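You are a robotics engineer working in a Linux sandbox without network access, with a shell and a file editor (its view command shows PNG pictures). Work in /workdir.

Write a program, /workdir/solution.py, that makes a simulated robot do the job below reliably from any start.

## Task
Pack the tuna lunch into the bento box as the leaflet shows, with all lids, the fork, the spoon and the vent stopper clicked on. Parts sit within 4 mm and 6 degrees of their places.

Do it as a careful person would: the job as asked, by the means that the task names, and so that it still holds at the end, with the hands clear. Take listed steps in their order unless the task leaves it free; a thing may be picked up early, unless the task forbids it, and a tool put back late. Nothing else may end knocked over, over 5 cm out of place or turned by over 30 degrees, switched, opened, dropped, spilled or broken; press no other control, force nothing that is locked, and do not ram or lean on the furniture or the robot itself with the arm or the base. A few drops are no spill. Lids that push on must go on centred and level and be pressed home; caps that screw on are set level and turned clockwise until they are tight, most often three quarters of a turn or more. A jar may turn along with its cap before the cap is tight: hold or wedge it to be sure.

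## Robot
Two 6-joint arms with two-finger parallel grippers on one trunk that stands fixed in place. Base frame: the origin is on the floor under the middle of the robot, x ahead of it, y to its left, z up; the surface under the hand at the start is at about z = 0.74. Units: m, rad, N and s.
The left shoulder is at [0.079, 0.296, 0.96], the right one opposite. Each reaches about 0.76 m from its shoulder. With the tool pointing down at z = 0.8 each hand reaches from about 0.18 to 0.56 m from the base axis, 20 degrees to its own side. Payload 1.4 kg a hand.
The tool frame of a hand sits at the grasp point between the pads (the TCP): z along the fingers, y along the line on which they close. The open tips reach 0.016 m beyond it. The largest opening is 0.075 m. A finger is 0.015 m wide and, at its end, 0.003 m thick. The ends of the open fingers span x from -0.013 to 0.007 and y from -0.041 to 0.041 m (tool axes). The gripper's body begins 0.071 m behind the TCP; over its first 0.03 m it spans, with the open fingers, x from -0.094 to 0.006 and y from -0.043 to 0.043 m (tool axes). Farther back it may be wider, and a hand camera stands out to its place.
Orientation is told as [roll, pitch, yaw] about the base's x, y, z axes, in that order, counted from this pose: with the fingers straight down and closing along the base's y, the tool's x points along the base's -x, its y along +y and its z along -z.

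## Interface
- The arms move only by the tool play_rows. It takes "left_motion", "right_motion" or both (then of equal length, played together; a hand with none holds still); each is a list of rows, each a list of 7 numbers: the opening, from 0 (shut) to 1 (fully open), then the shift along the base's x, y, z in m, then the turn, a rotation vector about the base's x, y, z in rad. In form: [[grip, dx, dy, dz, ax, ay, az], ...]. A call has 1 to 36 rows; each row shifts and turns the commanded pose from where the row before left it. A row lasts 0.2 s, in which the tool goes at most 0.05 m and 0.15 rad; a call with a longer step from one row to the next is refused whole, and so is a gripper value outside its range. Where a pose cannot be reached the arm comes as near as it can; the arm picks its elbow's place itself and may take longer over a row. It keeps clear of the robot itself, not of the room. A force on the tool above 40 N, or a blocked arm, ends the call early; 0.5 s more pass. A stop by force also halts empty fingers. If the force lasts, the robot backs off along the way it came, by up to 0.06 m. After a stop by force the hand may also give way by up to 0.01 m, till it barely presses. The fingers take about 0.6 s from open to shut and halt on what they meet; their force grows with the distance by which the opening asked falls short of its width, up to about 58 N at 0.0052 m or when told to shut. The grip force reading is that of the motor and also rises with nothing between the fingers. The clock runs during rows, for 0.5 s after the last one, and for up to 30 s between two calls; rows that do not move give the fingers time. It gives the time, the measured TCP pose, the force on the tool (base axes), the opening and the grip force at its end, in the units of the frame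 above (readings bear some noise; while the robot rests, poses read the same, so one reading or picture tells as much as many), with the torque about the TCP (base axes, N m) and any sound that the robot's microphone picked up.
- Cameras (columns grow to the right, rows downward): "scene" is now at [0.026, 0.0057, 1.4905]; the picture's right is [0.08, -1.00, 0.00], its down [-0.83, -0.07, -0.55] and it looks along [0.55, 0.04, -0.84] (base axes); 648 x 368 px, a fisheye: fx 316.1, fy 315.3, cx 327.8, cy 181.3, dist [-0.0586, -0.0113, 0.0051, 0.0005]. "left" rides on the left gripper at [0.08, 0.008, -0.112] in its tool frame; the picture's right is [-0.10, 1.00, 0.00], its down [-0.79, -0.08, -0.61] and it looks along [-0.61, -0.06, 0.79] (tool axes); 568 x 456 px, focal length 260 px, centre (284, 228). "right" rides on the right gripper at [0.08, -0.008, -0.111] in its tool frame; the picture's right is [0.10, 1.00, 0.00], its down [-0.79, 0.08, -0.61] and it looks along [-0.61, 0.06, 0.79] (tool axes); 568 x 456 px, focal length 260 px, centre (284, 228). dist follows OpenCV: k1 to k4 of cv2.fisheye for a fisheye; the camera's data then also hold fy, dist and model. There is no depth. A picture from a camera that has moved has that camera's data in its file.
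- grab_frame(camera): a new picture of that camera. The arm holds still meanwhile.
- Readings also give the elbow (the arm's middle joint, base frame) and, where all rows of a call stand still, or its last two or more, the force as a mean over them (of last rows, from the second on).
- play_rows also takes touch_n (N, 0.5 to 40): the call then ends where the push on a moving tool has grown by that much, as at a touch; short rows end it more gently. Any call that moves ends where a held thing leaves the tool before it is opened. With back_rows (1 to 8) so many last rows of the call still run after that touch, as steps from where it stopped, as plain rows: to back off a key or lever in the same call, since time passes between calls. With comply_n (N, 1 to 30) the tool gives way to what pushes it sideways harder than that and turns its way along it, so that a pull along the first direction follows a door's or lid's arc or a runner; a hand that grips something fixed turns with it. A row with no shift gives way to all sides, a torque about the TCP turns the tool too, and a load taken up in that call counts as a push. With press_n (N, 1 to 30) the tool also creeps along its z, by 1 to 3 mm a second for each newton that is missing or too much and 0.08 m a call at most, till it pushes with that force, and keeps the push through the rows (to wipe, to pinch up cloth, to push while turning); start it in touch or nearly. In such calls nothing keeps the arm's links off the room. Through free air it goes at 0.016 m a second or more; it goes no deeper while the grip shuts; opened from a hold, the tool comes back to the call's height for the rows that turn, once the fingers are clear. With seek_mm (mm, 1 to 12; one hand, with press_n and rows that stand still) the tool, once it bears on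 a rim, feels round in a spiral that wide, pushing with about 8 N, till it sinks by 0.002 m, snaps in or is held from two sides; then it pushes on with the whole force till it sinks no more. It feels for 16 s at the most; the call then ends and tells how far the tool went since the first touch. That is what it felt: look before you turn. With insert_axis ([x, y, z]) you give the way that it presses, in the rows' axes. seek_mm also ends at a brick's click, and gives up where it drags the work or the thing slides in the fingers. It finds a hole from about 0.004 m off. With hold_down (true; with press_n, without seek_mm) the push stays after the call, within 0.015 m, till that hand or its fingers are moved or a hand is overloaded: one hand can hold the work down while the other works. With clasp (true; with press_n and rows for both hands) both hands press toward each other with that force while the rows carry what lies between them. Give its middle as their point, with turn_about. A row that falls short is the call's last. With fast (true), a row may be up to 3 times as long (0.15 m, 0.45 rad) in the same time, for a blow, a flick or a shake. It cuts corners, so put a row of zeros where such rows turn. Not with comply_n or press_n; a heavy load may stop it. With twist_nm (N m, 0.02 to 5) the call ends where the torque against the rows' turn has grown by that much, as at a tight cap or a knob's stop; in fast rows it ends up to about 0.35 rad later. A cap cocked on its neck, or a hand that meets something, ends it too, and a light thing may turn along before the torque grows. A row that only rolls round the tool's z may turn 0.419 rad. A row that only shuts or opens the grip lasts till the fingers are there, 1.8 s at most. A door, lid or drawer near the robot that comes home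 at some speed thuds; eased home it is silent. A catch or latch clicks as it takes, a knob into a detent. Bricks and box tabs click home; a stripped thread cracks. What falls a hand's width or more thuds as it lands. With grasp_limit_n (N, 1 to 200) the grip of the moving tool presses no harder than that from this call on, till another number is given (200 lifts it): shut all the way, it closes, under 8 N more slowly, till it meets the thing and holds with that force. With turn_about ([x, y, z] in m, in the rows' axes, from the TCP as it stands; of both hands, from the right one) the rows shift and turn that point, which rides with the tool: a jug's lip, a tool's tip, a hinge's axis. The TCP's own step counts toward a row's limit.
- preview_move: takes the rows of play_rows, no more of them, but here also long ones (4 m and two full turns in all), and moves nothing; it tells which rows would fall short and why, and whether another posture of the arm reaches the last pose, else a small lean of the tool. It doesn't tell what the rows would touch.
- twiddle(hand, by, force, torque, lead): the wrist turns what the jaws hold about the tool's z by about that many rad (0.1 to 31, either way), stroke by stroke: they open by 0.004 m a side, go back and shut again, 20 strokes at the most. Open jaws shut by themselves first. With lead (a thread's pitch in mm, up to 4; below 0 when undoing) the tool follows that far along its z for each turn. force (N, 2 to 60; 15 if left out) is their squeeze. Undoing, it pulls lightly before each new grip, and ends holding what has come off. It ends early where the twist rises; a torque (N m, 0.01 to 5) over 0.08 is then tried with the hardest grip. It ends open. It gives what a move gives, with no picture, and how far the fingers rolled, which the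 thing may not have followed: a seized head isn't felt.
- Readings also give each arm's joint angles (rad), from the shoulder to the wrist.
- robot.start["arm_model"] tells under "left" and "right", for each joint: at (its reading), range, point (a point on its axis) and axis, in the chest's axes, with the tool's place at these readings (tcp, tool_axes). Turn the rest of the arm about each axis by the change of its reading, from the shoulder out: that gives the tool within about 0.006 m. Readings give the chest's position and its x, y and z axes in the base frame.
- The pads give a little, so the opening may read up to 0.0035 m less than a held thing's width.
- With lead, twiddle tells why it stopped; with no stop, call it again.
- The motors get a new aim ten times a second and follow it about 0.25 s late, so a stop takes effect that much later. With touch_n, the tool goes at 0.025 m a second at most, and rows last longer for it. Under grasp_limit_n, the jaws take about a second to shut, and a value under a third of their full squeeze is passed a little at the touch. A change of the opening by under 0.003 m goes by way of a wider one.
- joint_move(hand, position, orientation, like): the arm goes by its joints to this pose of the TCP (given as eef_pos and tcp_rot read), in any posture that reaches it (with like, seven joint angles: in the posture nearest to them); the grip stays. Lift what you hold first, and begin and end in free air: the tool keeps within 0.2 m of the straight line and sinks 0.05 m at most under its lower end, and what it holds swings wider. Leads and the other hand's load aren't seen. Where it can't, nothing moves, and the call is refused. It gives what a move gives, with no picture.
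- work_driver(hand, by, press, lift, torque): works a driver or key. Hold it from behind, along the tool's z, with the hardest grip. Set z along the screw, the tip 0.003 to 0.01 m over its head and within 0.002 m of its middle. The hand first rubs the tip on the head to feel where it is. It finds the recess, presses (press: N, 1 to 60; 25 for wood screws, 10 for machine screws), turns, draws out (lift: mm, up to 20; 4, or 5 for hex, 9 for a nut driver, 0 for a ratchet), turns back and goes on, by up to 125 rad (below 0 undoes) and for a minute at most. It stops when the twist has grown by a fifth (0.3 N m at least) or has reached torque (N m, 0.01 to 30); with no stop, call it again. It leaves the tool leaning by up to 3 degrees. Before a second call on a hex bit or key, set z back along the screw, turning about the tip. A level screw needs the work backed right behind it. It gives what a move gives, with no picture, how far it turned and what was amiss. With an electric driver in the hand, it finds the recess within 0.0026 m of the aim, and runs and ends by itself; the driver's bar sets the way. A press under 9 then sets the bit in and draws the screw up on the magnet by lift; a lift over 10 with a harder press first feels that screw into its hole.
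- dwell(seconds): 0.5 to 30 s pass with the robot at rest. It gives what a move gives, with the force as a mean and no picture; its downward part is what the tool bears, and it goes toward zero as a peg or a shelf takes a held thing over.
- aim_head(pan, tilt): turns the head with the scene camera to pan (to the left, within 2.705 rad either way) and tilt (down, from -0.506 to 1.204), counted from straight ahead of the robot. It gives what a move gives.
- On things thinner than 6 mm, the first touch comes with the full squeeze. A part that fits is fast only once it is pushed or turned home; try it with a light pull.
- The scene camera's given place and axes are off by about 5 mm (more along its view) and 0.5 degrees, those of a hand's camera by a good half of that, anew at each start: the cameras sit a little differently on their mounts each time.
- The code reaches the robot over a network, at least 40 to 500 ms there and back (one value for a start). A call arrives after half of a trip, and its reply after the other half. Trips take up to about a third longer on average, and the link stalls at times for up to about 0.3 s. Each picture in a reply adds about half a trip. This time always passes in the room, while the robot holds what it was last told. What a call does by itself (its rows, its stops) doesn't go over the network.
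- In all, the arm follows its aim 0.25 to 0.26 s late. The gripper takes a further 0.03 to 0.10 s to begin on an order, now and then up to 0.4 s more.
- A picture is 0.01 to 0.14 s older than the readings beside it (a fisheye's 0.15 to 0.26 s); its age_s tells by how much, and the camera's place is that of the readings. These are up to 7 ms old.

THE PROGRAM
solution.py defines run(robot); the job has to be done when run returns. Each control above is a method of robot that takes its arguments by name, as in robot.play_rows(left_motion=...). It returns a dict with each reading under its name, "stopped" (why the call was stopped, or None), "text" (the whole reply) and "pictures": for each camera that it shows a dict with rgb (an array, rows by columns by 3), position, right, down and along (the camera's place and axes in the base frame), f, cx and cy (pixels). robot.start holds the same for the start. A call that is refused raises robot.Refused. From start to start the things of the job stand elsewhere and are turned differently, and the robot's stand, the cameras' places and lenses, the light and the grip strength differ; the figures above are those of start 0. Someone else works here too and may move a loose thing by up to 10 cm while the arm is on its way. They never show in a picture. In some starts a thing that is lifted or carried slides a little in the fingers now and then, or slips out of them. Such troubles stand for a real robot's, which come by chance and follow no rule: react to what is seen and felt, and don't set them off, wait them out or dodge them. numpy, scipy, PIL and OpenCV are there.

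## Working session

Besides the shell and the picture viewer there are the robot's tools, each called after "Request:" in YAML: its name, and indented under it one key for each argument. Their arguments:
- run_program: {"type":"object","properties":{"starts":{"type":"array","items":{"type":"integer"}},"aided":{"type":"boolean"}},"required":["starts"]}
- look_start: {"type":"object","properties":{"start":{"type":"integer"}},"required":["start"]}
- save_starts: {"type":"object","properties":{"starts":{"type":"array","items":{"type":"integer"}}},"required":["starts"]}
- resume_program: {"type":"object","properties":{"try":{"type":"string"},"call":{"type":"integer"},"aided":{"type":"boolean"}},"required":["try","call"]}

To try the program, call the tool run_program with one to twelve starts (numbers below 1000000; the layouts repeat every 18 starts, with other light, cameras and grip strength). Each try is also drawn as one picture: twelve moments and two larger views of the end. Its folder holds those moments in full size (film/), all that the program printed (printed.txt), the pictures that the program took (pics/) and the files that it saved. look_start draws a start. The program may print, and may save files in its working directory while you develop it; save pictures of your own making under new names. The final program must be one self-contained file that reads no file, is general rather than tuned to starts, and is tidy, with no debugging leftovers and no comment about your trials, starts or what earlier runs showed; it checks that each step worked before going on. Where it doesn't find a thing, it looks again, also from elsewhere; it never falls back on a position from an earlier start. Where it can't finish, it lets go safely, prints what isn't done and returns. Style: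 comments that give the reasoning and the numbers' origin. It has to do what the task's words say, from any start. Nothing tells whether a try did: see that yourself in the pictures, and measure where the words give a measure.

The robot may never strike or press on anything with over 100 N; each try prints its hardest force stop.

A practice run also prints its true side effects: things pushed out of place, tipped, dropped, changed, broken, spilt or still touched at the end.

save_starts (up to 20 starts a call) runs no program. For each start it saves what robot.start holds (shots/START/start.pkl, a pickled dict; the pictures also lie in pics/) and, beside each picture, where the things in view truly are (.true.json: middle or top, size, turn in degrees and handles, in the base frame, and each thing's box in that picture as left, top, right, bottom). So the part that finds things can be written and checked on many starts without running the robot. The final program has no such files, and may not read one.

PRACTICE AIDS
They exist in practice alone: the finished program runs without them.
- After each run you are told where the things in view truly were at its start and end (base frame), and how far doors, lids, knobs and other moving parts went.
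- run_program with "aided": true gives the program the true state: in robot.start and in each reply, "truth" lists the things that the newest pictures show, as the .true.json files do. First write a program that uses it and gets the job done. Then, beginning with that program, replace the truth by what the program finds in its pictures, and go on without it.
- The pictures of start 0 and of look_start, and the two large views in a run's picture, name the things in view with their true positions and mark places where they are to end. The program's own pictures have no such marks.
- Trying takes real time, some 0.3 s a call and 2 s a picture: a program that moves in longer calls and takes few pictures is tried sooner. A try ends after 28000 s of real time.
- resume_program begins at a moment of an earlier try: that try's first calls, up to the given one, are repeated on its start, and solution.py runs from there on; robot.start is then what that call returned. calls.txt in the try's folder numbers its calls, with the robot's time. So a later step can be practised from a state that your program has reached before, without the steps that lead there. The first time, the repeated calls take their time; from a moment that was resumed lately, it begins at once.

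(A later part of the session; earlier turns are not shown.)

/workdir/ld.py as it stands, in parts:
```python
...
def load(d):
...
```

```bash
cd /workdir; cat src/a_geom.py src/b1_solid.py src/b2_parts.py src/c_kin.py
```

```text
import functools
import itertools

import cv2
import numpy as np
from scipy.spatial.transform import Rotation

cv2.setNumThreads(1)
MM = 0.001
DEG = np.pi / 180
UP = np.array([0.0, 0.0, 1.0])
TABLE = 0.74
FINGERS_DOWN = np.diag([-1.0, 1.0, -1.0])


# ---------------------------------------------------------------- poses (4 x 4 matrices)

def unit(v):
    return v / np.maximum(np.linalg.norm(v, axis=-1, keepdims=True), 1e-12)


def norm(v):
    return np.linalg.norm(v, axis=-1)


def turn(vector):
    return cv2.Rodrigues(np.asarray(vector, float))[0]


def turn_vector(R):
    return Rotation.from_matrix(R).as_rotvec()


def pose(R=np.eye(3), p=(0, 0, 0)):
    T = np.eye(4)
    T[:3, :3], T[:3, 3] = R, p
    return T


def flat(x=0.0, y=0.0, z=0.0, yaw=0.0):
    return pose(turn([0, 0, yaw]), (x, y, z))


def inv(T):
    return pose(T[:3, :3].T, -T[:3, :3].T @ T[:3, 3])


def apply(T, points):
    return np.asarray(points) @ T[:3, :3].T + T[:3, 3]


def shifted(T, by):
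    return pose(T[:3, :3], T[:3, 3] + by)


def twist(x, about=np.zeros(3)):
    """The motion that turns by x[3:] about a point and shifts by x[:3]."""
    R = turn(x[3:])
    return pose(R, x[:3] + about - R @ about)


def difference(A, B):
    """Shift and turn vector that lead from pose B to pose A."""
    return np.r_[A[:3, 3] - B[:3, 3], turn_vector(A[:3, :3] @ B[:3, :3].T)]


def moved(T, x):
    return pose(turn(x[3:]) @ T[:3, :3], T[:3, 3] + x[:3])


def yaw_of(T):
    return np.arctan2(T[1, 0], T[0, 0])


def tilt_of(T):
    return np.arccos(np.clip(T[2, 2], -1, 1))


def wrap(angle):
    return (angle + np.pi) % (2 * np.pi) - np.pi


def hand_pose(p, yaw=0.0, lean=0.0):
    """Fingers down, then pointing ahead by `lean` about their closing line, then turned by `yaw`."""
    return pose(turn([0, 0, yaw]) @ turn([0, -lean, 0]) @ FINGERS_DOWN, p)


def tool_reading(reply, hand):
    R = Rotation.from_euler("xyz", reply[hand + "_tcp_rot"]).as_matrix() @ FINGERS_DOWN
    return pose(R, reply[hand + "_eef_pos"])


# ---------------------------------------------------------------- shapes built of upright prisms

def oblong(a, b, radius=0.0, at=(0, 0)):
    """Outline with half sides a and b, anticlockwise."""
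    if radius <= 0:
        return np.array([[a, -b], [a, b], [-a, b], [-a, -b]], float) + at
    corners = []
    for k, (sx, sy) in enumerate(((1, 1), (-1, 1), (-1, -1), (1, -1))):
        t = (k + np.linspace(0, 1, 5)) * np.pi / 2
        corners.append(np.c_[sx * (a - radius) + radius * np.cos(t), sy * (b - radius) + radius * np.sin(t)])
    return np.vstack(corners) + at


def oval(a, b=None, at=(0, 0), sides=32):
    t = np.arange(sides) * 2 * np.pi / sides
    return np.c_[a * np.cos(t), (b or a) * np.sin(t)] / np.cos(np.pi / sides) ** 0.5 + at


def side_normals(outline):
    along = unit(np.roll(outline, -1, 0) - outline)
    return np.c_[along[:, 1], -along[:, 0], np.zeros(len(along))]


def ray_span(planes, starts, directions):
    """Distances at which rays enter and leave a convex body."""
    rate = directions @ planes[0].T
    t = (planes[1] - starts @ planes[0].T) / np.where(np.abs(rate) < 1e-9, 1e-9, rate)
    return np.where(rate <= -1e-9, t, -9).max(1), np.where(rate > -1e-9, t, 9).min(1)


# Kinds of edge: a sharp one, a line on a round side, the foot of an inner wall, a rim with food behind it.
RIM, FLANK, HOLLOW, BRIM = range(4)


class Solid:
    """A convex prism (given in mm), perhaps hollow from the top, with points along its edges."""

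    def __init__(self, colour, outline, bottom, top, bevel=0.0, inner=None, floor=0.0,
                 weight=1.0, filled=False, foot_bevel=None, axes=np.eye(3), step=3.0):
        self.colour = colour
        outline = np.array(outline, float)
        self.body = self._planes(outline, bottom, top, axes)
        self.cavity = None if inner is None else self._planes(inner, floor, top + 100, axes)
        self.corners = np.vstack([np.c_[outline, np.full(len(outline), z)] for z in (bottom, top)]) @ axes.T * MM
        self.middle = self.corners.mean(0)
        self.radius = norm(self.corners - self.middle).max()
        rows = []

        def add(a, b, normal1, normal2, kind, rounding=bevel):
            length = norm(b - a)
            count = max(1, round(length / step))
            for share in (np.arange(count) + 0.5) / count:
                vectors = np.array([(a + (b - a) * share) * MM, (b - a) / length, normal1, normal2]) @ axes.T
                rows.append(np.r_[vectors.ravel(), kind, rounding * MM, weight * length / count / 3])

        for ring, sign, low in ((outline, 1, bottom), (inner, -1, floor)):
            if ring is None or not weight:
                continue
            normals = side_normals(ring) * sign
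            for i, (a, b) in enumerate(zip(ring, np.roll(ring, -1, 0))):
                add(np.r_[a, top], np.r_[b, top], normals[i], UP, BRIM if filled and sign < 0 else RIM)
                sharp = normals[i - 1] @ normals[i] < 0.7
                if sign > 0:
                    add(np.r_[a, low], np.r_[b, low], normals[i], -UP, RIM, bevel if foot_bevel is None else foot_bevel)
                    add(np.r_[a, low], np.r_[a, top], normals[i - 1], normals[i], RIM if sharp else FLANK)
                elif not filled:
                    add(np.r_[a, low], np.r_[b, low], normals[i], UP, HOLLOW)
        self.edges = np.array(rows).reshape(-1, 15)

    @staticmethod
    def _planes(outline, bottom, top, axes):
        normals = side_normals(outline)
        return np.vstack([normals, UP, -UP]) @ axes.T, np.r_[(normals[:, :2] * outline).sum(1), top, -bottom] * MM

    def depth(self, starts, directions, lengths):
        """Distance at which each ray first passes through material (inf if it doesn't)."""
        result = np.full(len(starts), np.inf)
        to_middle = self.middle - starts
        nearest = np.clip((to_middle * directions).sum(1), 0, lengths)
        k = np.flatnonzero(((to_middle - directions * nearest[:, None]) ** 2).sum(1) < self.radius ** 2)
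        if len(k):
            enter, leave = ray_span(self.body, starts[k], directions[k])
            enter, leave = np.maximum(enter, 0), np.minimum(leave, lengths[k])
            through = leave - enter
            if self.cavity is not None:
                a, b = ray_span(self.cavity, starts[k], directions[k])
                a, b = np.maximum(a, enter), np.minimum(b, leave)
                through -= np.maximum(b - a, 0)
                enter = np.where((b > a) & (a <= enter + 1e-6), b, enter)
            result[k] = np.where(through > 0.3 * MM, enter, np.inf)
        return result

    def distance(self, points):
        """About how far points lie outside the material (below zero: inside)."""
        outside = (points @ self.body[0].T - self.body[1]).max(1)
        if self.cavity is None:
            return outside
        return np.maximum(outside, (self.cavity[1] - points @ self.cavity[0].T).min(1))


class Shape:
    """A rigid thing made of solids. Its origin is the middle of the face that it stands on."""

    def __init__(self, *solids, only_outline=False):
        self.solids, self.only_outline = solids, only_outline
        self.edges = np.vstack([s.edges for s in solids])
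        self.colours = np.concatenate([np.full(len(s.edges), s.colour) for s in solids])
        self.corners = np.vstack([s.corners for s in solids])
        self.low, self.high = self.corners.min(0), self.corners.max(0)
        self.middle = (self.low + self.high) / 2
        self.radius = norm(self.corners - self.middle).max()

    def distance(self, points):
        return np.min([s.distance(points) for s in self.solids], axis=0)


def cast(things, starts, directions, lengths):
    """First hit of rays on a list of (shape, pose): its distance, its colour and which thing it is."""
    best, colour, which = np.full(len(starts), np.inf), np.full(len(starts), -1), np.full(len(starts), -1)
    for i, (shape, T) in enumerate(things):
        to_middle = apply(T, shape.middle) - starts
        nearest = np.clip((to_middle * directions).sum(1), 0, lengths)
        k = np.flatnonzero(((to_middle - directions * nearest[:, None]) ** 2).sum(1) < shape.radius ** 2)
        if not len(k):
            continue
        local = (starts[k] - T[:3, 3]) @ T[:3, :3], directions[k] @ T[:3, :3], lengths[k]
        for solid in shape.solids:
            depth = solid.depth(*local)
            nearer = depth < best[k]
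            best[k[nearer]], colour[k[nearer]], which[k[nearer]] = depth[nearer], solid.colour, i
    return best, colour, which


# ---------------------------------------------------------------- the parts (mm, measured from close-up pictures)

TEAL, BLUE, PURPLE, RED, ORANGE, YELLOW, GREEN, LIME, RUST, WHITE, DARK = range(11)


def box_shape():
    solids = [Solid(TEAL, oblong(128, 88, 6), 0, 62, 1.2, oblong(125, 85, 3), 3)]
    solids += [Solid(TEAL, oval(24, at=(x, -49)), 3, 13, 0, oval(21.5, at=(x, -49)), 3) for x in (-78, 0, 78)]
    for s in (-1, 1):
        solids += [Solid(TEAL, oblong(1.2, 15, at=(78 + s * 27.7, 37)), 3, 13),
                   Solid(TEAL, oblong(15, 1.2, at=(78, 37 + s * 27.7)), 3, 13),
                   Solid(TEAL, oblong(1.2, 10, at=(-48 + s * 52.7, 37)), 3, 25.5),
                   Solid(TEAL, oblong(1.5, 3, at=(30 + s * 3.5, 82)), 3, 49)]
        for t in (-1, 1):
            solids += [Solid(TEAL, oblong(4, 1.2, at=(-48 + s * 40, 37 + t * 29.7)), 3, 25.5),
                       Solid(TEAL, oblong(3, 1.5, at=(s * 122, -12 + t * 3.5)), 3, 49)]
    return Shape(*solids)


def anticlockwise(outline):
    outline = np.array(outline, float)
    return outline if cv2.contourArea(np.float32(outline), True) > 0 else outline[::-1]


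def finger_shape(gap):
    """The two fingers in the tool frame at an opening in mm, as the hand's camera sees them."""
    along_x, along_y = np.array([[0, 0, 1.0], [1, 0, 0], [0, 1, 0]]), np.array([[1.0, 0, 0], [0, 0, -1], [0, 1, 0]])
    solids = []
    for s in (-1, 1):
        for (z0, thick0), (z1, thick1) in itertools.pairwise(((16, 3.1), (0, 5.6), (-20, 10.9), (-45, 22), (-70, 22))):
            face = np.array([(0, z0), (thick0, z0), (thick1, z1), (0, z1)]) * [s, 1] + [s * gap / 2, 0]
            solids.append(Solid(DARK, anticlockwise(face), 4.3 if z0 >= 0 else -45, 5.3, axes=along_x,
                                weight=z0 >= 0, step=1.2))
        solids.append(Solid(DARK, anticlockwise([(4.8, 16), (-6, 16), (-32, -20), (4.8, -20)]),
                            *sorted((-s * gap / 2, -s * (gap / 2 + 1))), axes=along_y, step=1.5))
    return Shape(*solids, only_outline=True)


# ---------------------------------------------------------------- arm kinematics

class Kinematics:
    """Closed-form model of one arm, with its lengths and ranges taken from robot.start.

    Angles: azimuth, then shoulder, elbow and wrist pitch in that vertical plane, the wrist's
    swing out of the plane, and the roll about the tool's z.
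    """

    def __init__(self, start, hand):
        model = start["arm_model"][hand]
        used = [0, 1, 3, 4, 5, 6]  # the third entry is a stand-in without any range
        points = np.array(model["point"])[used] + start["chest position"]
        axes, at = np.array(model["axis"])[used], np.array(model["at"])[used]
        tool = np.array(model["tool_axes"])
        wrist = points[5] + axes[5] * ((points[4] - points[5]) @ axes[5])
        self.foot = np.r_[points[0, :2], points[1, 2]]
        self.offset = norm(points[1] - self.foot)
        self.upper, self.fore, self.link = norm(np.diff([*points[1:4], wrist], axis=0))
        self.tcp = tool @ (np.array(model["tcp"]) + start["chest position"] - wrist)
        forearm = points[3] - points[2]
        crank = np.arctan2(norm(forearm[:2]), forearm[2]) - at[1] - at[2]
        zero = np.array([0, 0, crank, -crank, -np.pi / 2, 0])
        self.low, self.high = np.array(model["range"])[used].T + zero
        self.low[0], self.high[0] = -2.0, 2.0  # nothing of the job lies behind the robot

    def chain(self, q):
        """Tool pose, and axis and a point of each joint."""
        out, side = np.array([np.cos(q[0]), np.sin(q[0]), 0]), np.array([-np.sin(q[0]), np.cos(q[0]), 0])
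        links = [np.sin(a) * out + np.cos(a) * UP for a in np.cumsum(q[1:4])]
        points = np.cumsum([self.foot, self.offset * out, self.upper * links[0],
                            self.fore * links[1], self.link * links[2], np.zeros(3)], axis=0)
        across = np.cross(side, links[2])
        z = np.cos(q[4]) * links[2] + np.sin(q[4]) * side
        x = np.cos(q[5]) * across + np.sin(q[5]) * np.cross(z, across)
        R = np.array([x, np.cross(z, x), z]).T
        return pose(R, points[5] + R @ self.tcp), np.array([UP, side, side, side, -across, z]), points

    def angles(self, T):
        """Joint angles for tool poses (..., 4, 4), and how far inside all limits they are (rad)."""
        x, z = T[..., :3, 0], T[..., :3, 2]
        wrist = T[..., :3, 3] - T[..., :3, :3] @ self.tcp - self.foot
        azimuth = np.arctan2(wrist[..., 1], wrist[..., 0])
        c, s = np.cos(azimuth), np.sin(azimuth)
        side = np.stack([-s, c, 0 * c], -1)
        pitch = np.arctan2(c * z[..., 0] + s * z[..., 1], z[..., 2]) % (2 * np.pi)
        across = np.stack([c * np.cos(pitch), s * np.cos(pitch), -np.sin(pitch)], -1)
        roll = np.arctan2((x * np.cross(z, across)).sum(-1), (x * across).sum(-1))
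        out = norm(wrist[..., :2]) - self.offset - self.link * np.sin(pitch)
        up = wrist[..., 2] - self.link * np.cos(pitch)
        bend = (out ** 2 + up ** 2 - self.upper ** 2 - self.fore ** 2) / (2 * self.upper * self.fore)
        elbow = np.arccos(np.clip(bend, -1, 1))
        shoulder = np.arctan2(out, up) - np.arctan2(self.fore * np.sin(elbow), self.upper + self.fore * np.cos(elbow))
        swing = np.arcsin(np.clip((z * side).sum(-1), -1, 1))
        q = np.stack([azimuth, shoulder, elbow, pitch - shoulder - elbow, swing, roll], -1)
        room = np.minimum(q - self.low, self.high - q)
        # An almost straight elbow bends a lot for very little reach, so its room is counted by reach.
        room[..., 2] = np.minimum(room[..., 2], 3 * (np.cos(max(self.low[2], 0)) - bend))
        return q, room.min(-1)
```

```bash
cd /workdir; cat src/d_vision.py src/e_belief.py
```

```text
# ---------------------------------------------------------------- seeing: fitting a shape's edges to a picture

# Hue (degrees), its half range, and the saturation from which a pixel begins and fully counts.
# Wood has a hue of 20 to 40 and a saturation up to 0.6, so the warm colours need more than that.
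HUES = {TEAL: (182, 28, 0.12, 0.24), BLUE: (214, 16, 0.25, 0.45), PURPLE: (300, 38, 0.15, 0.3),
        RED: (0, 13, 0.3, 0.5), ORANGE: (28, 12, 0.55, 0.8), YELLOW: (46, 11, 0.5, 0.75),
        GREEN: (105, 28, 0.2, 0.4), LIME: (85, 24, 0.3, 0.5), RUST: (15, 12, 0.55, 0.8)}


def ramp(value, low, high):
    return np.clip((value - low) / (high - low), 0, 1)


class View:
    """One picture, with its lens and how well each pixel matches each colour."""

    def __init__(self, picture):
        self.lens = {k: v for k, v in picture.items() if k != "rgb"}
        u, _, v = np.linalg.svd(np.array([picture[k] for k in ("right", "down", "along")], float).T)
        self.given = pose(u @ v, picture["position"])
        self.image = cv2.GaussianBlur(picture["rgb"].astype(np.float32), (0, 0), 0.6)
        self.fisheye = picture.get("model") == "fisheye"
        self.width = self.image.shape[1]
        # The gripper's body fills a hand camera's picture from row 300 down.
        self.height = self.image.shape[0] if self.fisheye else 300
        self.hsv = cv2.cvtColor(self.image / 255, cv2.COLOR_RGB2HSV)
        self.maps = {}

    def project(self, points):
        lens = self.lens
        xy = points[..., :2] / np.maximum(points[..., 2:], 1e-3)
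        if self.fisheye:
            r = np.maximum(norm(xy), 1e-9)
            angle = np.arctan(r)
            xy = xy * (angle * np.polyval([*lens["dist"][::-1], 1], angle ** 2) / r)[..., None]
        # The given centre counts from a pixel's corner, OpenCV from its middle.
        return xy * [lens["f"], lens.get("fy", lens["f"])] + [lens["cx"] - 0.5, lens["cy"] - 0.5]

    def rays(self, pixels):
        lens = self.lens
        xy = (np.asarray(pixels, float) + 0.5 - [lens["cx"], lens["cy"]]) / [lens["f"], lens.get("fy", lens["f"])]
        if self.fisheye:
            xy = cv2.fisheye.undistortPoints(xy[:, None], np.eye(3), np.array(lens["dist"], float))[:, 0]
        return unit(np.c_[xy, np.ones(len(xy))])

    def holds(self, pixels, margin=3):
        u, v = pixels[..., 0], pixels[..., 1]
        return (u > margin) & (u < self.width - 1 - margin) & (v > margin) & (v < self.height - 1 - margin)

    def likeness(self, colour):
        if colour not in self.maps:
            hue, saturation, value = cv2.split(self.hsv)
            if colour == WHITE:
                match = ramp(saturation, 0.4, 0.18) * ramp(value, 0.12, 0.3)
            elif colour == DARK:
                match = ramp(saturation, 0.4, 0.2) * ramp(value, 0.55, 0.35)
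            else:
                middle, half, low, high = HUES[colour]
                match = ramp(np.abs((hue - middle + 180) % 360 - 180), half * 1.2, half * 0.7) * ramp(saturation, low, high)
            self.maps[colour] = match.astype(np.float32)
        return self.maps[colour]


def sample(image, pixels):
    pixels = pixels.astype(np.float32)
    return cv2.remap(image, pixels[..., 0], pixels[..., 1], cv2.INTER_LINEAR, borderMode=cv2.BORDER_REPLICATE)


def edge_points(shape, T, k=slice(None)):
    """A shape's edge points in the camera's frame, moved to where a rounded edge appears to lie."""
    edges = shape.edges[k]
    points, along, normal1, normal2 = (edges[:, i:i + 3] @ T[:3, :3].T for i in (0, 3, 6, 9))
    points += T[:3, 3]
    kind, to_eye = edges[:, 12], unit(-points)
    facing1, facing2 = (normal1 * to_eye).sum(1), (normal2 * to_eye).sum(1)
    outline = ((facing1 > 0) != (facing2 > 0)) & (kind != HOLLOW)
    outward = unit(np.cross(along, to_eye))
    outward *= np.sign((outward * (normal1 + normal2)).sum(1))[:, None]
    corner = unit(normal1 + normal2)
    rounded = points + (edges[:, 13] * (kind == RIM))[:, None] * (
        np.where(outline[:, None], outward, corner) - normal1 - normal2)
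    shown = (outline | ((facing1 > 0) & (facing2 > 0) & (kind != FLANK))) & (points[:, 2] > 0.03)
    shown &= np.abs((along * to_eye).sum(1)) < 0.97
    # The light comes from above, so at a top edge the top face is the brighter side.
    lit = ((kind == RIM) & (edges[:, 11] > 0.9) & (facing2 > 0.3)) * np.sign((normal1 * outward).sum(1))
    grazing = np.where(outline, np.maximum(facing1, facing2), np.minimum(facing1, facing2)) < 0.25
    grazing |= kind == BRIM
    return dict(point=rounded, start=points + 0.3 * MM * corner, along=along, outward=outward, outline=outline,
                shown=shown, lit=lit, grazing=grazing, weight=edges[:, 14], colour=shape.colours[k])


def visible_edges(view, shape, T, others):
    """The edge points that nothing hides, with their pixels and the colour expected beyond them."""
    e = edge_points(shape, T)
    e["index"], e["pixel"] = np.arange(len(shape.edges)), view.project(e["point"])
    k = np.flatnonzero(e["shown"] & view.holds(e["pixel"]))
    things = [(shape, T), *others]
    k = k[np.isinf(cast(things, e["start"][k], unit(-e["start"][k]), norm(e["start"][k]))[0])]
    e = {name: values[k] for name, values in e.items()}
    beyond = cast(things, np.zeros((len(k), 3)), unit(e["point"] + 1.5 * MM * e["outward"]), np.full(len(k), 2.0))[1]
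    e["contrast"] = e["outline"] & (beyond != e["colour"])
    e["tangent"] = unit(view.project(e["point"] + 1e-4 * e["along"]) - e["pixel"])
    normal = e["tangent"][:, ::-1] * [1, -1]
    e["normal"] = normal * np.sign(((view.project(e["point"] + 1e-4 * e["outward"]) - e["pixel"]) * normal).sum(1))[:, None]
    return {name: values[e["contrast"]] for name, values in e.items()} if shape.only_outline else e


def edge_candidates(view, e, reach):
    """For each edge point the four likeliest steps in the picture across it: offset (px) and quality."""
    offsets = np.arange(-reach - 3, reach + 4.0)
    pixels = e["pixel"][:, None] + e["normal"][:, None] * offsets[None, :, None]
    lines = [sample(view.image, pixels + e["tangent"][:, None] * side) for side in (-1.2, 0, 1.2)]
    mean = sum(lines) / 3
    slope = np.pad((mean[:, 2:] - mean[:, :-2]) / 2, ((0, 0), (1, 1), (0, 0)))
    across = np.sqrt((slope ** 2).sum(2))
    lengthwise = (((lines[2] - lines[0])[:, 3:-3] / 2.4) ** 2).sum(2)
    here, before, after = across[:, 3:-3], across[:, 2:-4], across[:, 4:-2]
    position = offsets[3:-3] + np.clip(0.5 * (before - after) / np.minimum(before - 2 * here + after, -1e-6), -0.5, 0.5)
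    relative = here / (np.sqrt((mean[:, 3:-3] ** 2).sum(2)) + 30)
    strongest = cv2.dilate(across, np.ones((1, 7), np.uint8))[:, 3:-3]
    # A good step is a peak, stands out of the grain, runs along the edge and is no halo of a stronger one.
    quality = ((here > before) & (here >= after)) * relative ** 2 / (relative ** 2 + 0.025 ** 2)
    quality *= here ** 2 / (here ** 2 + 4 * lengthwise + 1e-6) * np.clip(1.6 * here / (strongest + 1e-6), 0, 1) ** 2
    shading = np.where(slope[:, 3:-3].sum(2) * e["lit"][:, None] > 0, 0.06, 0.6)
    for colour in np.unique(e["colour"]):
        k = e["colour"] == colour
        match = sample(view.likeness(colour), pixels[k])
        inside, outside = np.maximum(match[:, 1:-5], match[:, :-6]), np.minimum(match[:, 5:-1], match[:, 6:])
        grazing = e["grazing"][k, None]  # a face seen that flat mirrors the table instead of showing its colour
        least = np.where(grazing, 0.25, 0.05)
        quality[k] *= np.where(e["contrast"][k, None], least + (1 - least) * np.clip(inside - outside, 0, 1),
                               shading[k] * np.where(grazing, np.maximum(inside, outside), np.minimum(inside, outside)))
    quality *= view.holds(pixels[:, 3:-3], 2)
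    best = np.argsort(-quality, 1)[:, :4]
    return np.take_along_axis(position, best, 1), np.take_along_axis(quality, best, 1)


def edge_jacobian(view, e, centre):
    """How far (px) each edge point moves across its edge for a shift, and a turn about `centre`."""
    rate = np.stack([((view.project(e["point"] + 1e-5 * axis) - e["pixel"]) * e["normal"]).sum(1) / 1e-5
                     for axis in np.eye(3)], 1)
    return np.c_[rate, np.cross(e["point"] - centre, rate)]


def consensus(J, position, quality, weight, prior, covariance, tries):
    """The motion that brings most edge points onto candidates, sought from several random beginnings."""
    rng = np.random.default_rng(0)
    root = np.linalg.cholesky(covariance)
    A, position, quality, weight = (np.float32(a) for a in (J @ root, position - (J @ prior)[:, None], quality, weight))
    n = A.shape[1]
    outer = (A[:, :, None] * A[:, None]).reshape(len(A), -1)
    gain = 0.25  # neighbouring points share their errors, so four count as one

    def step(Z, width):
        miss = position - (Z @ A.T)[..., None]
        share = quality / (1 + (miss / width) ** 2) ** 2
        total = share.sum(2)
        w, residual = weight * total / (total + 0.15), (share * miss).sum(2) / (total + 1e-9)
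        H = (w @ outer).reshape(-1, n, n) * (gain / width ** 2) + np.eye(n)
        change = np.linalg.solve(H, ((w * residual) @ A * (gain / width ** 2) - Z)[..., None])[..., 0]
        merit = gain * (weight * np.log1p(total / 0.15)).sum(1) - 0.5 * (Z * Z).sum(1)
        return np.float32(Z + change), merit, w, residual

    Z = np.float32(rng.normal(size=(tries, n)) * 0.8)
    Z[0] = 0
    for width in np.geomspace(max(0.8 * np.sqrt(np.median((A * A).sum(1))), 1.5), 1.2, 8 if tries > 1 else 3):
        Z = step(Z, width)[0]
    for _ in range(2 if tries > 1 else 0):
        # Thin walls give look-alike edges close together: try again along the weakly fixed directions.
        Z = Z[np.argsort(-step(Z, 1.2)[1])[:max(1, tries // 4)]]
        w = step(Z[:1], 1.2)[2][0]
        spread = np.linalg.cholesky(np.linalg.inv((w @ outer).reshape(n, n) / (9 * w.sum() + 1e-6) + np.eye(n)))
        Z = np.float32(np.vstack([Z, Z[:1] + rng.normal(size=(tries - len(Z), n)) @ spread.T * 0.7]))
        for width in (3, 2, 1.5, 1.2, 1.2):
            Z[1:] = step(Z[1:], width)[0]
    Z = Z[[np.argmax(step(Z, 1.0)[1])]]
    for _ in range(3):
        Z, _, w, residual = step(Z, 0.9)
    return prior + root @ Z[0], w[0], residual[0]


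class Fit:
    """A shape's pose in a camera's frame, fitted to the picture from a guess.

    `covariance` is that of the guess, for a shift and a turn about the shape's middle.
    """

    def __init__(self, view, shape, guess, covariance, others=(), tries=12):
        self.T, self.score, self.length, self.outline_score = guess, 0.0, 0.0, 0.0
        centre, x, reach = apply(guess, shape.middle), np.zeros(6), None
        while reach != 3:
            e = visible_edges(view, shape, self.T, others)
            if len(e["pixel"]) < 8:
                self.score = 0.0
                return
            J = edge_jacobian(view, e, centre + x[:3])
            if reach is None:
                spread = np.sqrt(np.percentile(((J @ covariance) * J).sum(1), 80))
                reach, prior, trust = int(np.clip(2.5 * spread, 5, 45)), x, covariance
            else:
                reach = max(3, round(reach / 2.7))
                near = J.T @ J / len(J) / (reach / 2.5) ** 2
                trust = np.linalg.inv(np.linalg.inv(covariance) + near)
                prior = trust @ near @ x
            position, quality = edge_candidates(view, e, reach)
            x, w, self.residual = consensus(J, position + (J @ x)[:, None], quality, e["weight"], prior, trust,
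                                            tries if reach > 4 else 1)
            self.T = twist(x, centre) @ guess
        self.edges, self.w, self.information = e, w, (J.T * w) @ J
        self.length = e["weight"].sum() * 3 * MM
        self.score = w.sum() / e["weight"].sum()
        self.outline_score = w[e["contrast"]].sum() / (e["weight"][e["contrast"]].sum() + 1)
        self.surprise = np.sqrt(x @ np.linalg.solve(covariance, x))


# ---------------------------------------------------------------- one Kalman filter for arms, cameras and parts

HANDS = ("left", "right")


def spread(shift, angle):
    return np.diag(np.r_[np.broadcast_to(shift, 3), np.broadcast_to(angle, 3)] ** 2)


class Belief:
    """Where everything truly is, and how sure that is.

    The readings are off by up to 6 degrees and 15 mm, almost wholly through errors that stay the
    same within a start: joint offsets, the arm's foot, the camera's mount, sag, and play in two
    joints. These are estimated along with the parts, so every picture of a part also calibrates
    the arm that took it. A part's pose is kept relative to what carries it.
    """

    def __init__(self, start):
        self.x, self.P = np.zeros(0), np.zeros((0, 0))
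        self.slots, self.parent, self.nominal, self.shape = {}, {}, {}, {}
        self.kinematics = {hand: Kinematics(start, hand) for hand in HANDS}
        self.q, self.way, self.mount, self.q_seen = {}, {}, {}, {}
        self.head = np.eye(4)
        for hand in HANDS:
            reading = tool_reading(start, hand)
            self.q[hand] = self.q_seen[hand] = self.kinematics[hand].angles(reading)[0]
            self.way[hand] = np.zeros(6)
            self.mount[hand] = inv(reading) @ View(start["pictures"][hand]).given
            self._add((hand, "joints"), np.diag(np.array([0.5, 1, 1, 3, 2, 3]) * DEG) ** 2)
            self._add((hand, "foot"), spread([0.009, 0.004, 0.004], 0.5 * DEG))
            self._add((hand, "mount"), spread(2.5 * MM, 0.25 * DEG))
            self._add((hand, "sag"), np.diag([0.02, 0.02, 0.05]) ** 2)
            self._add((hand, "rest"), self.REST)
        self._add("scene", spread([0.005, 0.005, 0.008], 0.5 * DEG))

    REST = spread(0.6 * MM, 0.15 * DEG)  # what the error model leaves over; it changes with posture
    PLAY = np.array([0.11, 0.01, 0, 0.01, 0.035, 0.01]) * DEG  # how far each link trails its motor
    SAG = np.array([-0.025, -0.01, -0.05])  # rad per m of lever, at shoulder, elbow and wrist

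    def _add(self, key, covariance):
        if key not in self.slots:
            self.slots[key] = slice(len(self.x), len(self.x) + len(covariance))
            self.x, self.P = np.pad(self.x, (0, len(covariance))), np.pad(self.P, (0, len(covariance)))
        k = self.slots[key]
        self.x[k], self.P[k], self.P[:, k] = 0, 0, 0
        self.P[k, k] = covariance

    def _get(self, key):
        return self.x[self.slots[key]]

    def note_reading(self, hand, reading):
        q = self.kinematics[hand].angles(reading)[0]
        change = q - self.q[hand]
        change[np.abs(change) < 0.08 * DEG] = 0
        self.way[hand] = np.clip(self.way[hand] + change / (0.12 * DEG), -1, 1)
        self.q[hand] = q

    def note_posture(self, hand):
        """Let the unmodelled error drift by how far the arm has gone since its last picture."""
        kept = np.exp(-norm((self.q[hand] - self.q_seen[hand]) * [1, 1, 1, 0.7, 0.7, 0.5]) / 0.8 - 0.03)
        k = self.slots[hand, "rest"]
        self.x[k] *= kept
        self.P[k] *= kept
        self.P[:, k] *= kept
        self.P[k, k] += (1 - kept ** 2) * self.REST
        self.q_seen[hand] = self.q[hand]

    def tool(self, hand, q=None):
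        """The true tool pose at the present (or other) joint readings."""
        arm = self.kinematics[hand]
        q = self.q[hand] if q is None else q
        T, axes, points = arm.chain(q)
        levers = np.cross(axes[1:4], apply(T, [-0.03, 0, -0.13]) - points[1:4])[:, 2]
        true = q + self._get((hand, "joints")) - self.PLAY * self.way[hand]
        true[1:4] += levers * (self.SAG + self._get((hand, "sag")))
        return moved(twist(self._get((hand, "foot")), arm.foot) @ arm.chain(true)[0], self._get((hand, "rest")))

    def reading_for(self, hand, T):
        """The pose that the readings have to show for the tool to be truly at T."""
        reading = T
        for _ in range(4):
            reading = moved(reading, difference(T, self.tool(hand, self.kinematics[hand].angles(reading)[0])))
        return reading

    def pose(self, name):
        """Pose of a part, of a hand, or of a camera such as ("left", "camera")."""
        if name is None:
            return np.eye(4)
        if name in HANDS:
            return self.tool(name)
        if name == ("scene", "camera"):
            return self.head @ twist(self._get("scene"))
        if isinstance(name, tuple):
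            return self.tool(name[0]) @ self.mount[name[0]] @ twist(self._get((name[0], "mount")))
        return self.pose(self.parent[name]) @ self.nominal[name] @ twist(self._get(name), self.shape[name].middle)

    def _keys(self, name):
        if name is None:
            return []
        if name in HANDS:
            return [(name, part) for part in ("joints", "foot", "sag", "rest")]
        if isinstance(name, tuple):
            return ["scene"] if name[0] == "scene" else self._keys(name[0]) + [(name[0], "mount")]
        return self._keys(self.parent[name]) + [name]

    def relative(self, frame, name):
        """Pose of a part in a frame, and its Jacobian (shift of the part's middle, turn) by the state."""
        middle = flat(*self.shape[name].middle) if name in self.shape else np.eye(4)
        T = inv(self.pose(frame)) @ self.pose(name)
        J = np.zeros((6, len(self.x)))
        for key in set(self._keys(frame)) ^ set(self._keys(name)):  # what both share cancels out
            for i in range(self.slots[key].start, self.slots[key].stop):
                self.x[i] += 1e-6
                other = inv(self.pose(frame)) @ self.pose(name)
                self.x[i] -= 1e-6
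                change = (other[:3, :3] - T[:3, :3]) @ T[:3, :3].T
                J[:, i] = np.r_[((other - T) @ middle)[:3, 3], change[2, 1], change[0, 2], change[1, 0]] / 1e-6
        return T, J

    def covariance(self, frame, name):
        T, J = self.relative(frame, name)
        return T, J @ self.P @ J.T + spread(1e-5, 1e-4)

    def observe(self, frame, name, measured, information):
        """Take in a measured pose of a part in a frame. Large corrections are linearised twice."""
        middle = flat(*self.shape[name].middle) if name in self.shape else np.eye(4)
        before = self.x.copy()
        for _ in range(3):
            T, J = self.relative(frame, name)
            miss = difference(measured @ middle, T @ middle) + J @ (self.x - before)
            gain = self.P @ J.T @ np.linalg.solve(np.eye(6) + information @ J @ self.P @ J.T, information)
            step, self.x = before + gain @ miss - self.x, before + gain @ miss
            if np.abs(step).max() < 0.02:
                break
        self.P -= gain @ J @ self.P
        self.P = (self.P + self.P.T) / 2

    def put(self, name, shape, T, covariance, parent=None):
        """Start a part afresh at T in its parent's frame. The covariance is in the part's own axes."""
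        self.shape[name], self.parent[name], self.nominal[name] = shape, parent, T
        self._add(name, covariance)

    def attach(self, name, parent):
        """From now on the part goes with another parent; what is known about it stays."""
        T, J = self.relative(parent, name)
        A = np.eye(len(self.x))
        A[self.slots[name]] = np.kron(np.eye(2), T[:3, :3].T) @ J
        self.P = A @ self.P @ A.T
        self.x[self.slots[name]] = 0
        self.parent[name], self.nominal[name] = parent, T

    def loosen(self, name, covariance):
        self.P[self.slots[name], self.slots[name]] += covariance
```

```bash
cd /workdir; cat dev.py geo.py ld.py; python -c "
import pickle;print(pickle.load(open('par.pkl','rb')))"
```

```text
import glob,pickle,time,sys
def source(pat='[a-e]*.py'): return ''.join(open(f).read() for f in sorted(glob.glob('/workdir/src/'+pat)))
exec(compile(source(),'src','exec'))
from ld import records
np.set_printoptions(linewidth=200,suppress=True,precision=2)
def draw(view,items,others=(),scale=2,crop=None):
    im=cv2.resize(np.clip(view.image,0,255).astype(np.uint8),None,fx=scale,fy=scale,interpolation=cv2.INTER_CUBIC)
    for i,(m,T) in enumerate(items):
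        e=visible_edges(view,m,T,[*others,*items[:i],*items[i+1:]])
        for u,c in zip(e['pixel'],e['contrast']): cv2.circle(im,tuple(np.round(((u+.5)*scale-.5)*16).astype(int)),12,(255,0,255) if c else (255,255,0),-1,cv2.LINE_AA,4)
    if crop is not None: crop=[int(max(c,0)*scale) for c in crop];im=im[crop[1]:crop[3],crop[0]:crop[2]]
    return im
def around(view,m,T,others=(),size=300,more=()):
    uv=view.project(apply(T,m.corners));lo,hi=np.maximum(uv.min(0),0),np.minimum(uv.max(0),[view.width,view.height]);c=(lo+hi)/2;w=max((hi-lo).max()/2+8,20)
    sc=int(np.clip(np.ceil(size/2/w),1,8));im=draw(view,[(m,T),*more],others,sc,(*(c-w),*(c+w)))
    if im.size==0: return np.zeros((size,size,3),np.uint8)
    f=size/max(im.shape[:2]);return cv2.resize(im,None,fx=f,fy=f,interpolation=cv2.INTER_AREA)
def label(im,t): im=np.ascontiguousarray(im);cv2.putText(im,str(t),(2,12),0,0.45,(0,0,0),3);cv2.putText(im,str(t),(2,12),0,0.45,(255,255,255),1);return im
def show(ims,out='/workdir/v/a.png',cols=1):
    if not isinstance(ims,list): ims=[ims]
    h=max(i.shape[0] for i in ims);w=max(i.shape[1] for i in ims);W=np.zeros((h*((len(ims)+cols-1)//cols),w*cols,3),np.uint8)
    for k,i in enumerate(ims): W[k//cols*h:k//cols*h+i.shape[0],k%cols*w:k%cols*w+i.shape[1]]=i
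    cv2.imwrite(out,W[...,::-1])
def optimise(mk,par,V,free,its=3,sig=(0.002,0.02),prior=1.0,zero_mean=False):
    """V: [view,T,others,(cov about the guess T0)]"""
    par=dict(par)
    for it in range(its):
        M=mk(par);Ms=[]
        for k in free:
            for d in (0.01,-0.01):
                m=mk({**par,k:par[k]+d})
                if len(m.edges)==len(M.edges): break
            Ms.append((m,d))
        A=np.eye(len(free))/prior**2;b=np.zeros(len(free));sc=[];rs=[]
        for e in V:
            v=e[0];cov=e[3] if len(e)>3 else spread(*sig);F=Fit(v,M,e[1],cov,e[2],tries=6)
            if F.score==0: continue
            T=F.T;S=F.edges;S['point']=edge_points(M,T,S['index'])['point'];S['pixel']=v.project(S['point']);J=edge_jacobian(v,S,apply(T,M.middle))
            x=difference(T@flat(*M.middle),e[1]@flat(*M.middle))
            if len(e)<4: e[1]=T;x*=0
            K=np.stack([((v.project(edge_points(m,T,S['index'])['point'])-S['pixel'])*S['normal']).sum(1)/d for m,d in Ms],1);w=F.w*0.3;r=F.residual
            H=(J.T*w)@J+np.linalg.inv(cov);C=(J.T*w)@K
            A+=(K.T*w)@K-C.T@np.linalg.solve(H,C);b+=(K.T*w)@r-C.T@np.linalg.solve(H,(J.T*w)@r-np.linalg.solve(cov,x));sc.append(F.score);rs.append(np.sqrt((w*r*r).sum()/w.sum()))
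        x=np.linalg.solve(A,b)
        for k,d in zip(free,x): par[k]+=d*1.3
    print('n %d score %.3f rms %.3f'%(len(sc),np.mean(sc),np.mean(rs)),{k:round(float(par[k]),2) for k in free})
    return par
from dev import *
def pot(c): return lambda p:Shape(Solid(c,oval(p['r']),0,p['h'],0,oval(p['ri']),p['f'],filled=True,foot_bevel=p['b']))
def plid(c): return lambda p:Shape(Solid(c,oval(p['r']),0,p['h'],p['b']))
def blk(c): return lambda p:Shape(Solid(c,oblong(p['a'],p['w'],p['r']),0,p['h'],p['b']))
G={'bento box':(lambda p:box_shape(),{}),
'ice pack':(blk(BLUE),dict(a=50,w=27,r=2,h=16,b=1.5)),'cracker pack':(blk(ORANGE),dict(a=25,w=25,r=0,h=44,b=1)),'salad tub lid':(blk(RED),dict(a=52.5,w=29.5,r=4,h=10,b=1)),
'tuna salad tub':(lambda p:Shape(Solid(WHITE,oblong(p['a'],p['w'],p['r']),0,p['h'],p['b'],oblong(p['a']-p['t'],p['w']-p['t'],p['r']-p['t']),26,filled=True)),dict(a=50,w=27,r=5,h=32,b=0.5,t=2)),
'long divider':(lambda p:Shape(Solid(WHITE,oblong(p['a'],p['t']),0,p['h'],p['b']),*[Solid(WHITE,oblong(p['rt'],p['rd']/2,at=(p['rx']+s*p['rg'],1.5+p['rd']/2)),p['r0'],p['r1']) for s in (-1,1)]),dict(a=123.5,t=1.5,h=52,b=0.3,rt=1.5,rd=6,rx=30,rg=3.5,r0=0,r1=46)),
'short divider':(lambda p:Shape(Solid(WHITE,oblong(p['a'],p['t']),0,p['h'],p['b'])),dict(a=47,t=1.5,h=52,b=0.3)),
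'bento lid':(lambda p:Shape(Solid(WHITE,oblong(p['a'],p['w'],p['r']),p['z0'],p['h'],p['b']),Solid(TEAL,oblong(p['ha'],p['hw'],p['hr'],at=(p['hx'],0)),p['h0'],p['h1'],p['hb'])),dict(a=131,w=91,r=6,z0=0,h=11,b=1,ha=45,hw=6,hr=2,hx=0,h0=18,h1=35,hb=2)),
'vent stopper':(lambda p:Shape(Solid(RUST,oval(p['r']),p['z'],p['h'],p['b'],step=1.5),Solid(RUST,oval(p['s'],sides=16),0,p['z'],step=1.5)),dict(r=8,z=7,h=17,b=1,s=4)),
}
def handle(p): return Solid(LIME,oblong(p['l'],p['w'],at=(p['l']-p['e'],0)),0,p['h'],p['b'])
G['lunch fork']=(lambda p:Shape(handle(p),Solid(LIME,[(20,-p['nw']),(p['nx'],-p['tw']),(p['tx'],-p['tw']),(p['tx'],p['tw']),(p['nx'],p['tw']),(20,p['nw'])],p['z0'],p['z1']),*[Solid(LIME,oblong((p['te']-p['tx'])/2,p['tt'],at=((p['te']+p['tx'])/2,y*(p['tw']-p['tt']))),p['z0'],p['z1']) for y in (-1,-1/3,1/3,1)],only_outline=True),dict(l=42.5,e=64.5,w=6,h=8,b=1,nw=6,nx=32,tw=11,tx=40,te=64,tt=1.5,z0=3,z1=6))
G['lunch spoon']=(lambda p:Shape(handle(p),Solid(LIME,oval(p['a'],p['bb'],at=(p['x'],0)),p['z0'],p['z1']),only_outline=True),dict(l=42.5,e=64.5,w=6,h=8,b=1,a=22.5,bb=15,x=42,z0=4,z1=6))
G['bento lid']=(lambda p:Shape(Solid(WHITE,oblong(p['a'],p['w'],p['r']),0,p['h']),Solid(TEAL,oblong(p['ha'],p['hw'],p['hr']),p['h0'],p['h1'],p['hb']),Solid(DARK,oval(p['vr'],at=(p['vx'],0),sides=16),p['h']-0.2,p['h']+0.1,weight=2),
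   *[Solid(WHITE,oblong(p['ca'],p['ct'],at=(x,s*p['cy']+t*p['cg'])),p['h'],p['ch'],step=2) for x in (p['x1'],p['x2']) for s in (-1,1) for t in (-1,1)],*[Solid(WHITE,oblong(p['ca'],p['cg']-p['ct'],at=(x,s*p['cy'])),p['h'],p['cb'],step=2) for x in (p['x1'],p['x2']) for s in (-1,1)]),
   dict(a=130.8,w=90.8,r=6,h=11,ha=45,hw=7,hr=3.5,h0=17,h1=35,hb=3,vr=4.6,vx=100,ca=3.5,ct=1.2,cy=55,cg=7.7,ch=21,cb=14,x1=-54,x2=12))
for n,c in (('mayonnaise',YELLOW),('celery',GREEN),('onion',PURPLE)):
    G[n+' pot']=(pot(c),dict(r=20,h=40,b=0.5,ri=18.3,f=34));G[n+' pot lid']=(plid(c),dict(r=23,h=10,b=1))
try: PAR=pickle.load(open('par.pkl','rb'))
except FileNotFoundError: PAR={}
for n in G: PAR[n]={k:PAR.get(n,{}).get(k,v) for k,v in G[n][1].items()}
def tpose(t):
    T=flat(*t['centre'][:2],t['centre'][2]-t['size'][2]/2,t['yaw']*DEG)
    return T@flat(0,-.003) if t['name']=='long divider' else T
def replay(d,SH,tags=None):
    R=list(records(d));s=R[0][2];B=Belief(s);out=[];last=s;known={}
    for h in HANDS:
        v=View(s['pictures'][h]);B.shape[h]=fs=finger_shape(round(s[h+'_finger_gap']*1000,1));T,C=B.covariance((h,'camera'),h);F=Fit(v,fs,T,C);B.observe((h,'camera'),h,F.T,F.information*0.1)
    for n,k,r in R:
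        if n=='tag': tag=k
        if n=='play_rows':
            last=r
            for h in HANDS: B.note_reading(h,tool_reading(r,h))
        if n=='grab_frame':
            for t in r['truth']+[t for t in s['truth'] if t['name']=='vent stopper']:
                nm=t['name']
                if nm in SH and (nm not in known or norm(np.subtract(known[nm],t['centre']))>0.002):
                    known[nm]=t['centre'];tl=t['tilt']*DEG*0.7+0.001;B.put(nm,SH[nm],tpose(t),spread([.0004,.0004,.0003+tl*0.01],[tl,tl,0.005]))
                    if t['tilt']>45: del B.parent[nm]
            h=k['camera']
            if h=='scene': continue
            v=View(r['pictures'][h]);B.note_reading(h,v.given@inv(B.mount[h]));B.note_posture(h);cam=(h,'camera');fits={}
            order=sorted(B.parent,key=lambda n:-SH[n].radius)
            for nm in order:
                Ci=inv(B.pose(cam));X=apply(Ci@B.pose(nm),SH[nm].corners)
                if (v.holds(v.project(X))&(X[:,2]>0.03)).mean()<0.3 or norm(X.mean(0))>0.33: continue
                oth=[(SH[o],Ci@B.pose(o)) for o in B.parent if o!=nm]+[(finger_shape(round(last[h+'_finger_gap']*1000)),Ci@B.pose(h))]
                T,C=B.covariance(cam,nm);F=Fit(v,SH[nm],T,C+spread(.0005,.002),oth)
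                if F.score>0.2 and F.length>0.02:
                    B.observe(cam,nm,F.T,np.linalg.inv(np.linalg.inv(F.information*0.15+np.eye(6)*1e-3)+spread(.0003,.002)));fits[nm]=F
            Ci=inv(B.pose(cam));W={o:Ci@B.pose(o) for o in B.parent}
            out.append(dict(pic=r['pictures'][h],cam=B.pose(cam),W=W,tool=Ci@B.pose(h),gap=last[h+'_finger_gap'],fits={n:(F.T,F.score,F.outline_score,F.surprise) for n,F in fits.items()},tag=tag,h=h,truth={t['name']:t for t in r['truth']}))
    return B,out
if __name__=='__main__':
    SH={n:G[n][0](PAR[n]) for n in G};ALL=[]
    for st in (4,7,10):
        t0=time.time();B,out=replay(f'runs/006_start{st}',SH);ALL+=out
        print(st,'%.0fs'%(time.time()-t0),*[(np.degrees(B._get((h,'joints'))),B._get((h,'foot'))[:3]*1000) for h in HANDS])
    pickle.dump(ALL,open('all6.pkl','wb'))
    for n in ['vent stopper']:
        S=np.array([o['fits'][n][1:] for o in ALL if n in o['fits']]);print(n.ljust(20),len(S),*np.percentile(S,[10,50,90],axis=0).T)
from exk import *
def records(d):
    f=open(d+'/log.pkl','rb')
    while True:
        try: x=pickle.load(f)
        except EOFError: return
        if isinstance(x,list): yield from x
        else: yield x
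def load(d):
    out=[];prev=last=None;tag=None
    for n,k,r in records(d):
        if n=='start': start=last=r
        elif n=='tag': tag=k
        elif n=='grab_frame':
            c=k['camera'];out.append(dict(cam=c,pic=r['pictures'][c],truth={t['name']:t for t in r.get('truth',[])},rd=last,prev=prev,tag=r.get('tag',tag)))
        elif 'left_eef_pos' in r: prev=last;last=r
    return start,out
{'bento box': {}, 'ice pack': {'a': np.float64(50.105551671092535), 'w': np.float64(26.963397904886968), 'r': np.float64(3.654567516657378), 'h': np.float64(15.355219769435282), 'b': np.float64(1.8539629596433633)}, 'cracker pack': {'a': np.float64(24.94415942923361), 'w': np.float64(24.979630391685895), 'r': 0, 'h': np.float64(43.67266515772847), 'b': np.float64(1.006591954393983)}, 'salad tub lid': {'a': np.float64(52.32628390741048), 'w': np.float64(29.298043143762218), 'r': np.float64(5.61734681677936), 'h': np.float64(9.332066214328332), 'b': np.float64(-0.5518664163951382)}, 'tuna salad tub': {'a': np.float64(50.145107029413445), 'w': np.float64(27.0688294642425), 'r': np.float64(5.032071414416493), 'h': np.float64(30.38310047106654), 'b': np.float64(-0.4320290257491073), 't': np.float64(1.5368678159383864)}, 'long divider': {'a': np.float64(123.6856222250196), 't': np.float64(1.5384468117439976), 'h': np.float64(51.46791392288026), 'b': np.float64(0.3246040823296104), 'rt': np.float64(1.3734430022335071), 'rd': np.float64(5.74097927729171), 'rx': np.float64(30.404562211980622), 'rg': np.float64(3.4087732761370377), 'r0': np.float64(-0.4609552490682515), 'r1': np.float64(45.26014288886736)}, 'short divider': {'a': np.float64(46.392836679466505), 't': np.float64(1.3158726419604485), 'h': np.float64(51.15633066603914), 'b': np.float64(-0.6214320545179891)}, 'vent stopper':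 {'r': np.float64(7.67462386551301), 'z': np.float64(4.601239681430711), 'h': np.float64(16.09374478589345), 'b': np.float64(0.3217028085407797), 's': np.float64(3.990107460079682)}, 'mayonnaise pot lid': {'r': np.float64(22.71747737554015), 'h': np.float64(9.67709848025024), 'b': np.float64(-0.2683514007122218)}, 'celery pot lid': {'r': np.float64(22.79004289331051), 'h': np.float64(10.017069370338655), 'b': np.float64(0.3132037668365529)}, 'onion pot lid': {'r': np.float64(22.727078110170183), 'h': np.float64(9.570440529057402), 'b': np.float64(0.02618172621168203)}, 'bento lid': {'a': np.float64(130.81119191256965), 'w': np.float64(90.86610626705442), 'r': np.float64(6.0700489791581465), 'h': np.float64(11.086194141034264), 'ha': np.float64(44.70419270799407), 'hw': np.float64(6.773122096880606), 'hr': np.float64(3.9156130016094197), 'h0': np.float64(11.202850039556632), 'h1': np.float64(34.8611202681208), 'hb': np.float64(3.4495256790588336), 'vr': np.float64(4.222957769780149), 'vx': np.float64(99.96171008540064), 'ca': np.float64(3.8152134489846716), 'ct': np.float64(1.0824096051035574), 'cy': np.float64(55.05792284226324), 'cg': np.float64(7.796002924322336), 'ch': np.float64(22.57201704440809), 'cb': np.float64(15.822316886583232), 'x1': np.float64(-54.050046794763794), 'x2': np.float64(12.008247054336449)}, 'lunch fork': {'l': np.float64(42.83598902621112), 'e': np.float64(64.98454855708809), 'w': np.float64(6.0344527922046804), 'h': np.float64(8.514921870610518), 'b': np.float64(2.7559031725549), 'nw': np.float64(5.726086643014769), 'nx': np.float64(32.19297267518289), 'tw': np.float64(10.901835343689555), 'tx': np.float64(40.24702011696597), 'te': np.float64(64.36538518395069), 'tt': np.float64(1.5792196325899726), 'z0': np.float64(5.500160140526966), 'z1': np.float64(5.1791799922168655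)}, 'lunch spoon': {'l': np.float64(41.856658411638016), 'e': np.float64(64.3373946592463), 'w': np.float64(5.495471827791987), 'h': np.float64(7.15205007237266), 'b': np.float64(0.1123148423075324), 'a': np.float64(23.388201419339474), 'bb': np.float64(14.966170153659458), 'x': np.float64(41.347689857078315), 'z0': np.float64(6.661633474669102), 'z1': np.float64(6.458405128272238)}, 'mayonnaise pot': {'r': np.float64(19.717838457609684), 'h': np.float64(38.978741835759806), 'b': np.float64(1.8371759519983035), 'ri': np.float64(18.64413474121402), 'f': 34}, 'celery pot': {'r': np.float64(19.32679676966077), 'h': np.float64(39.31292381598748), 'b': np.float64(0.07846492042297407), 'ri': np.float64(19.006047554885225), 'f': 34}, 'onion pot': {'r': np.float64(19.388507087914725), 'h': np.float64(39.33582441704734), 'b': np.float64(0.026670118539869697), 'ri': np.float64(19.00467376099567), 'f': 34}}
```

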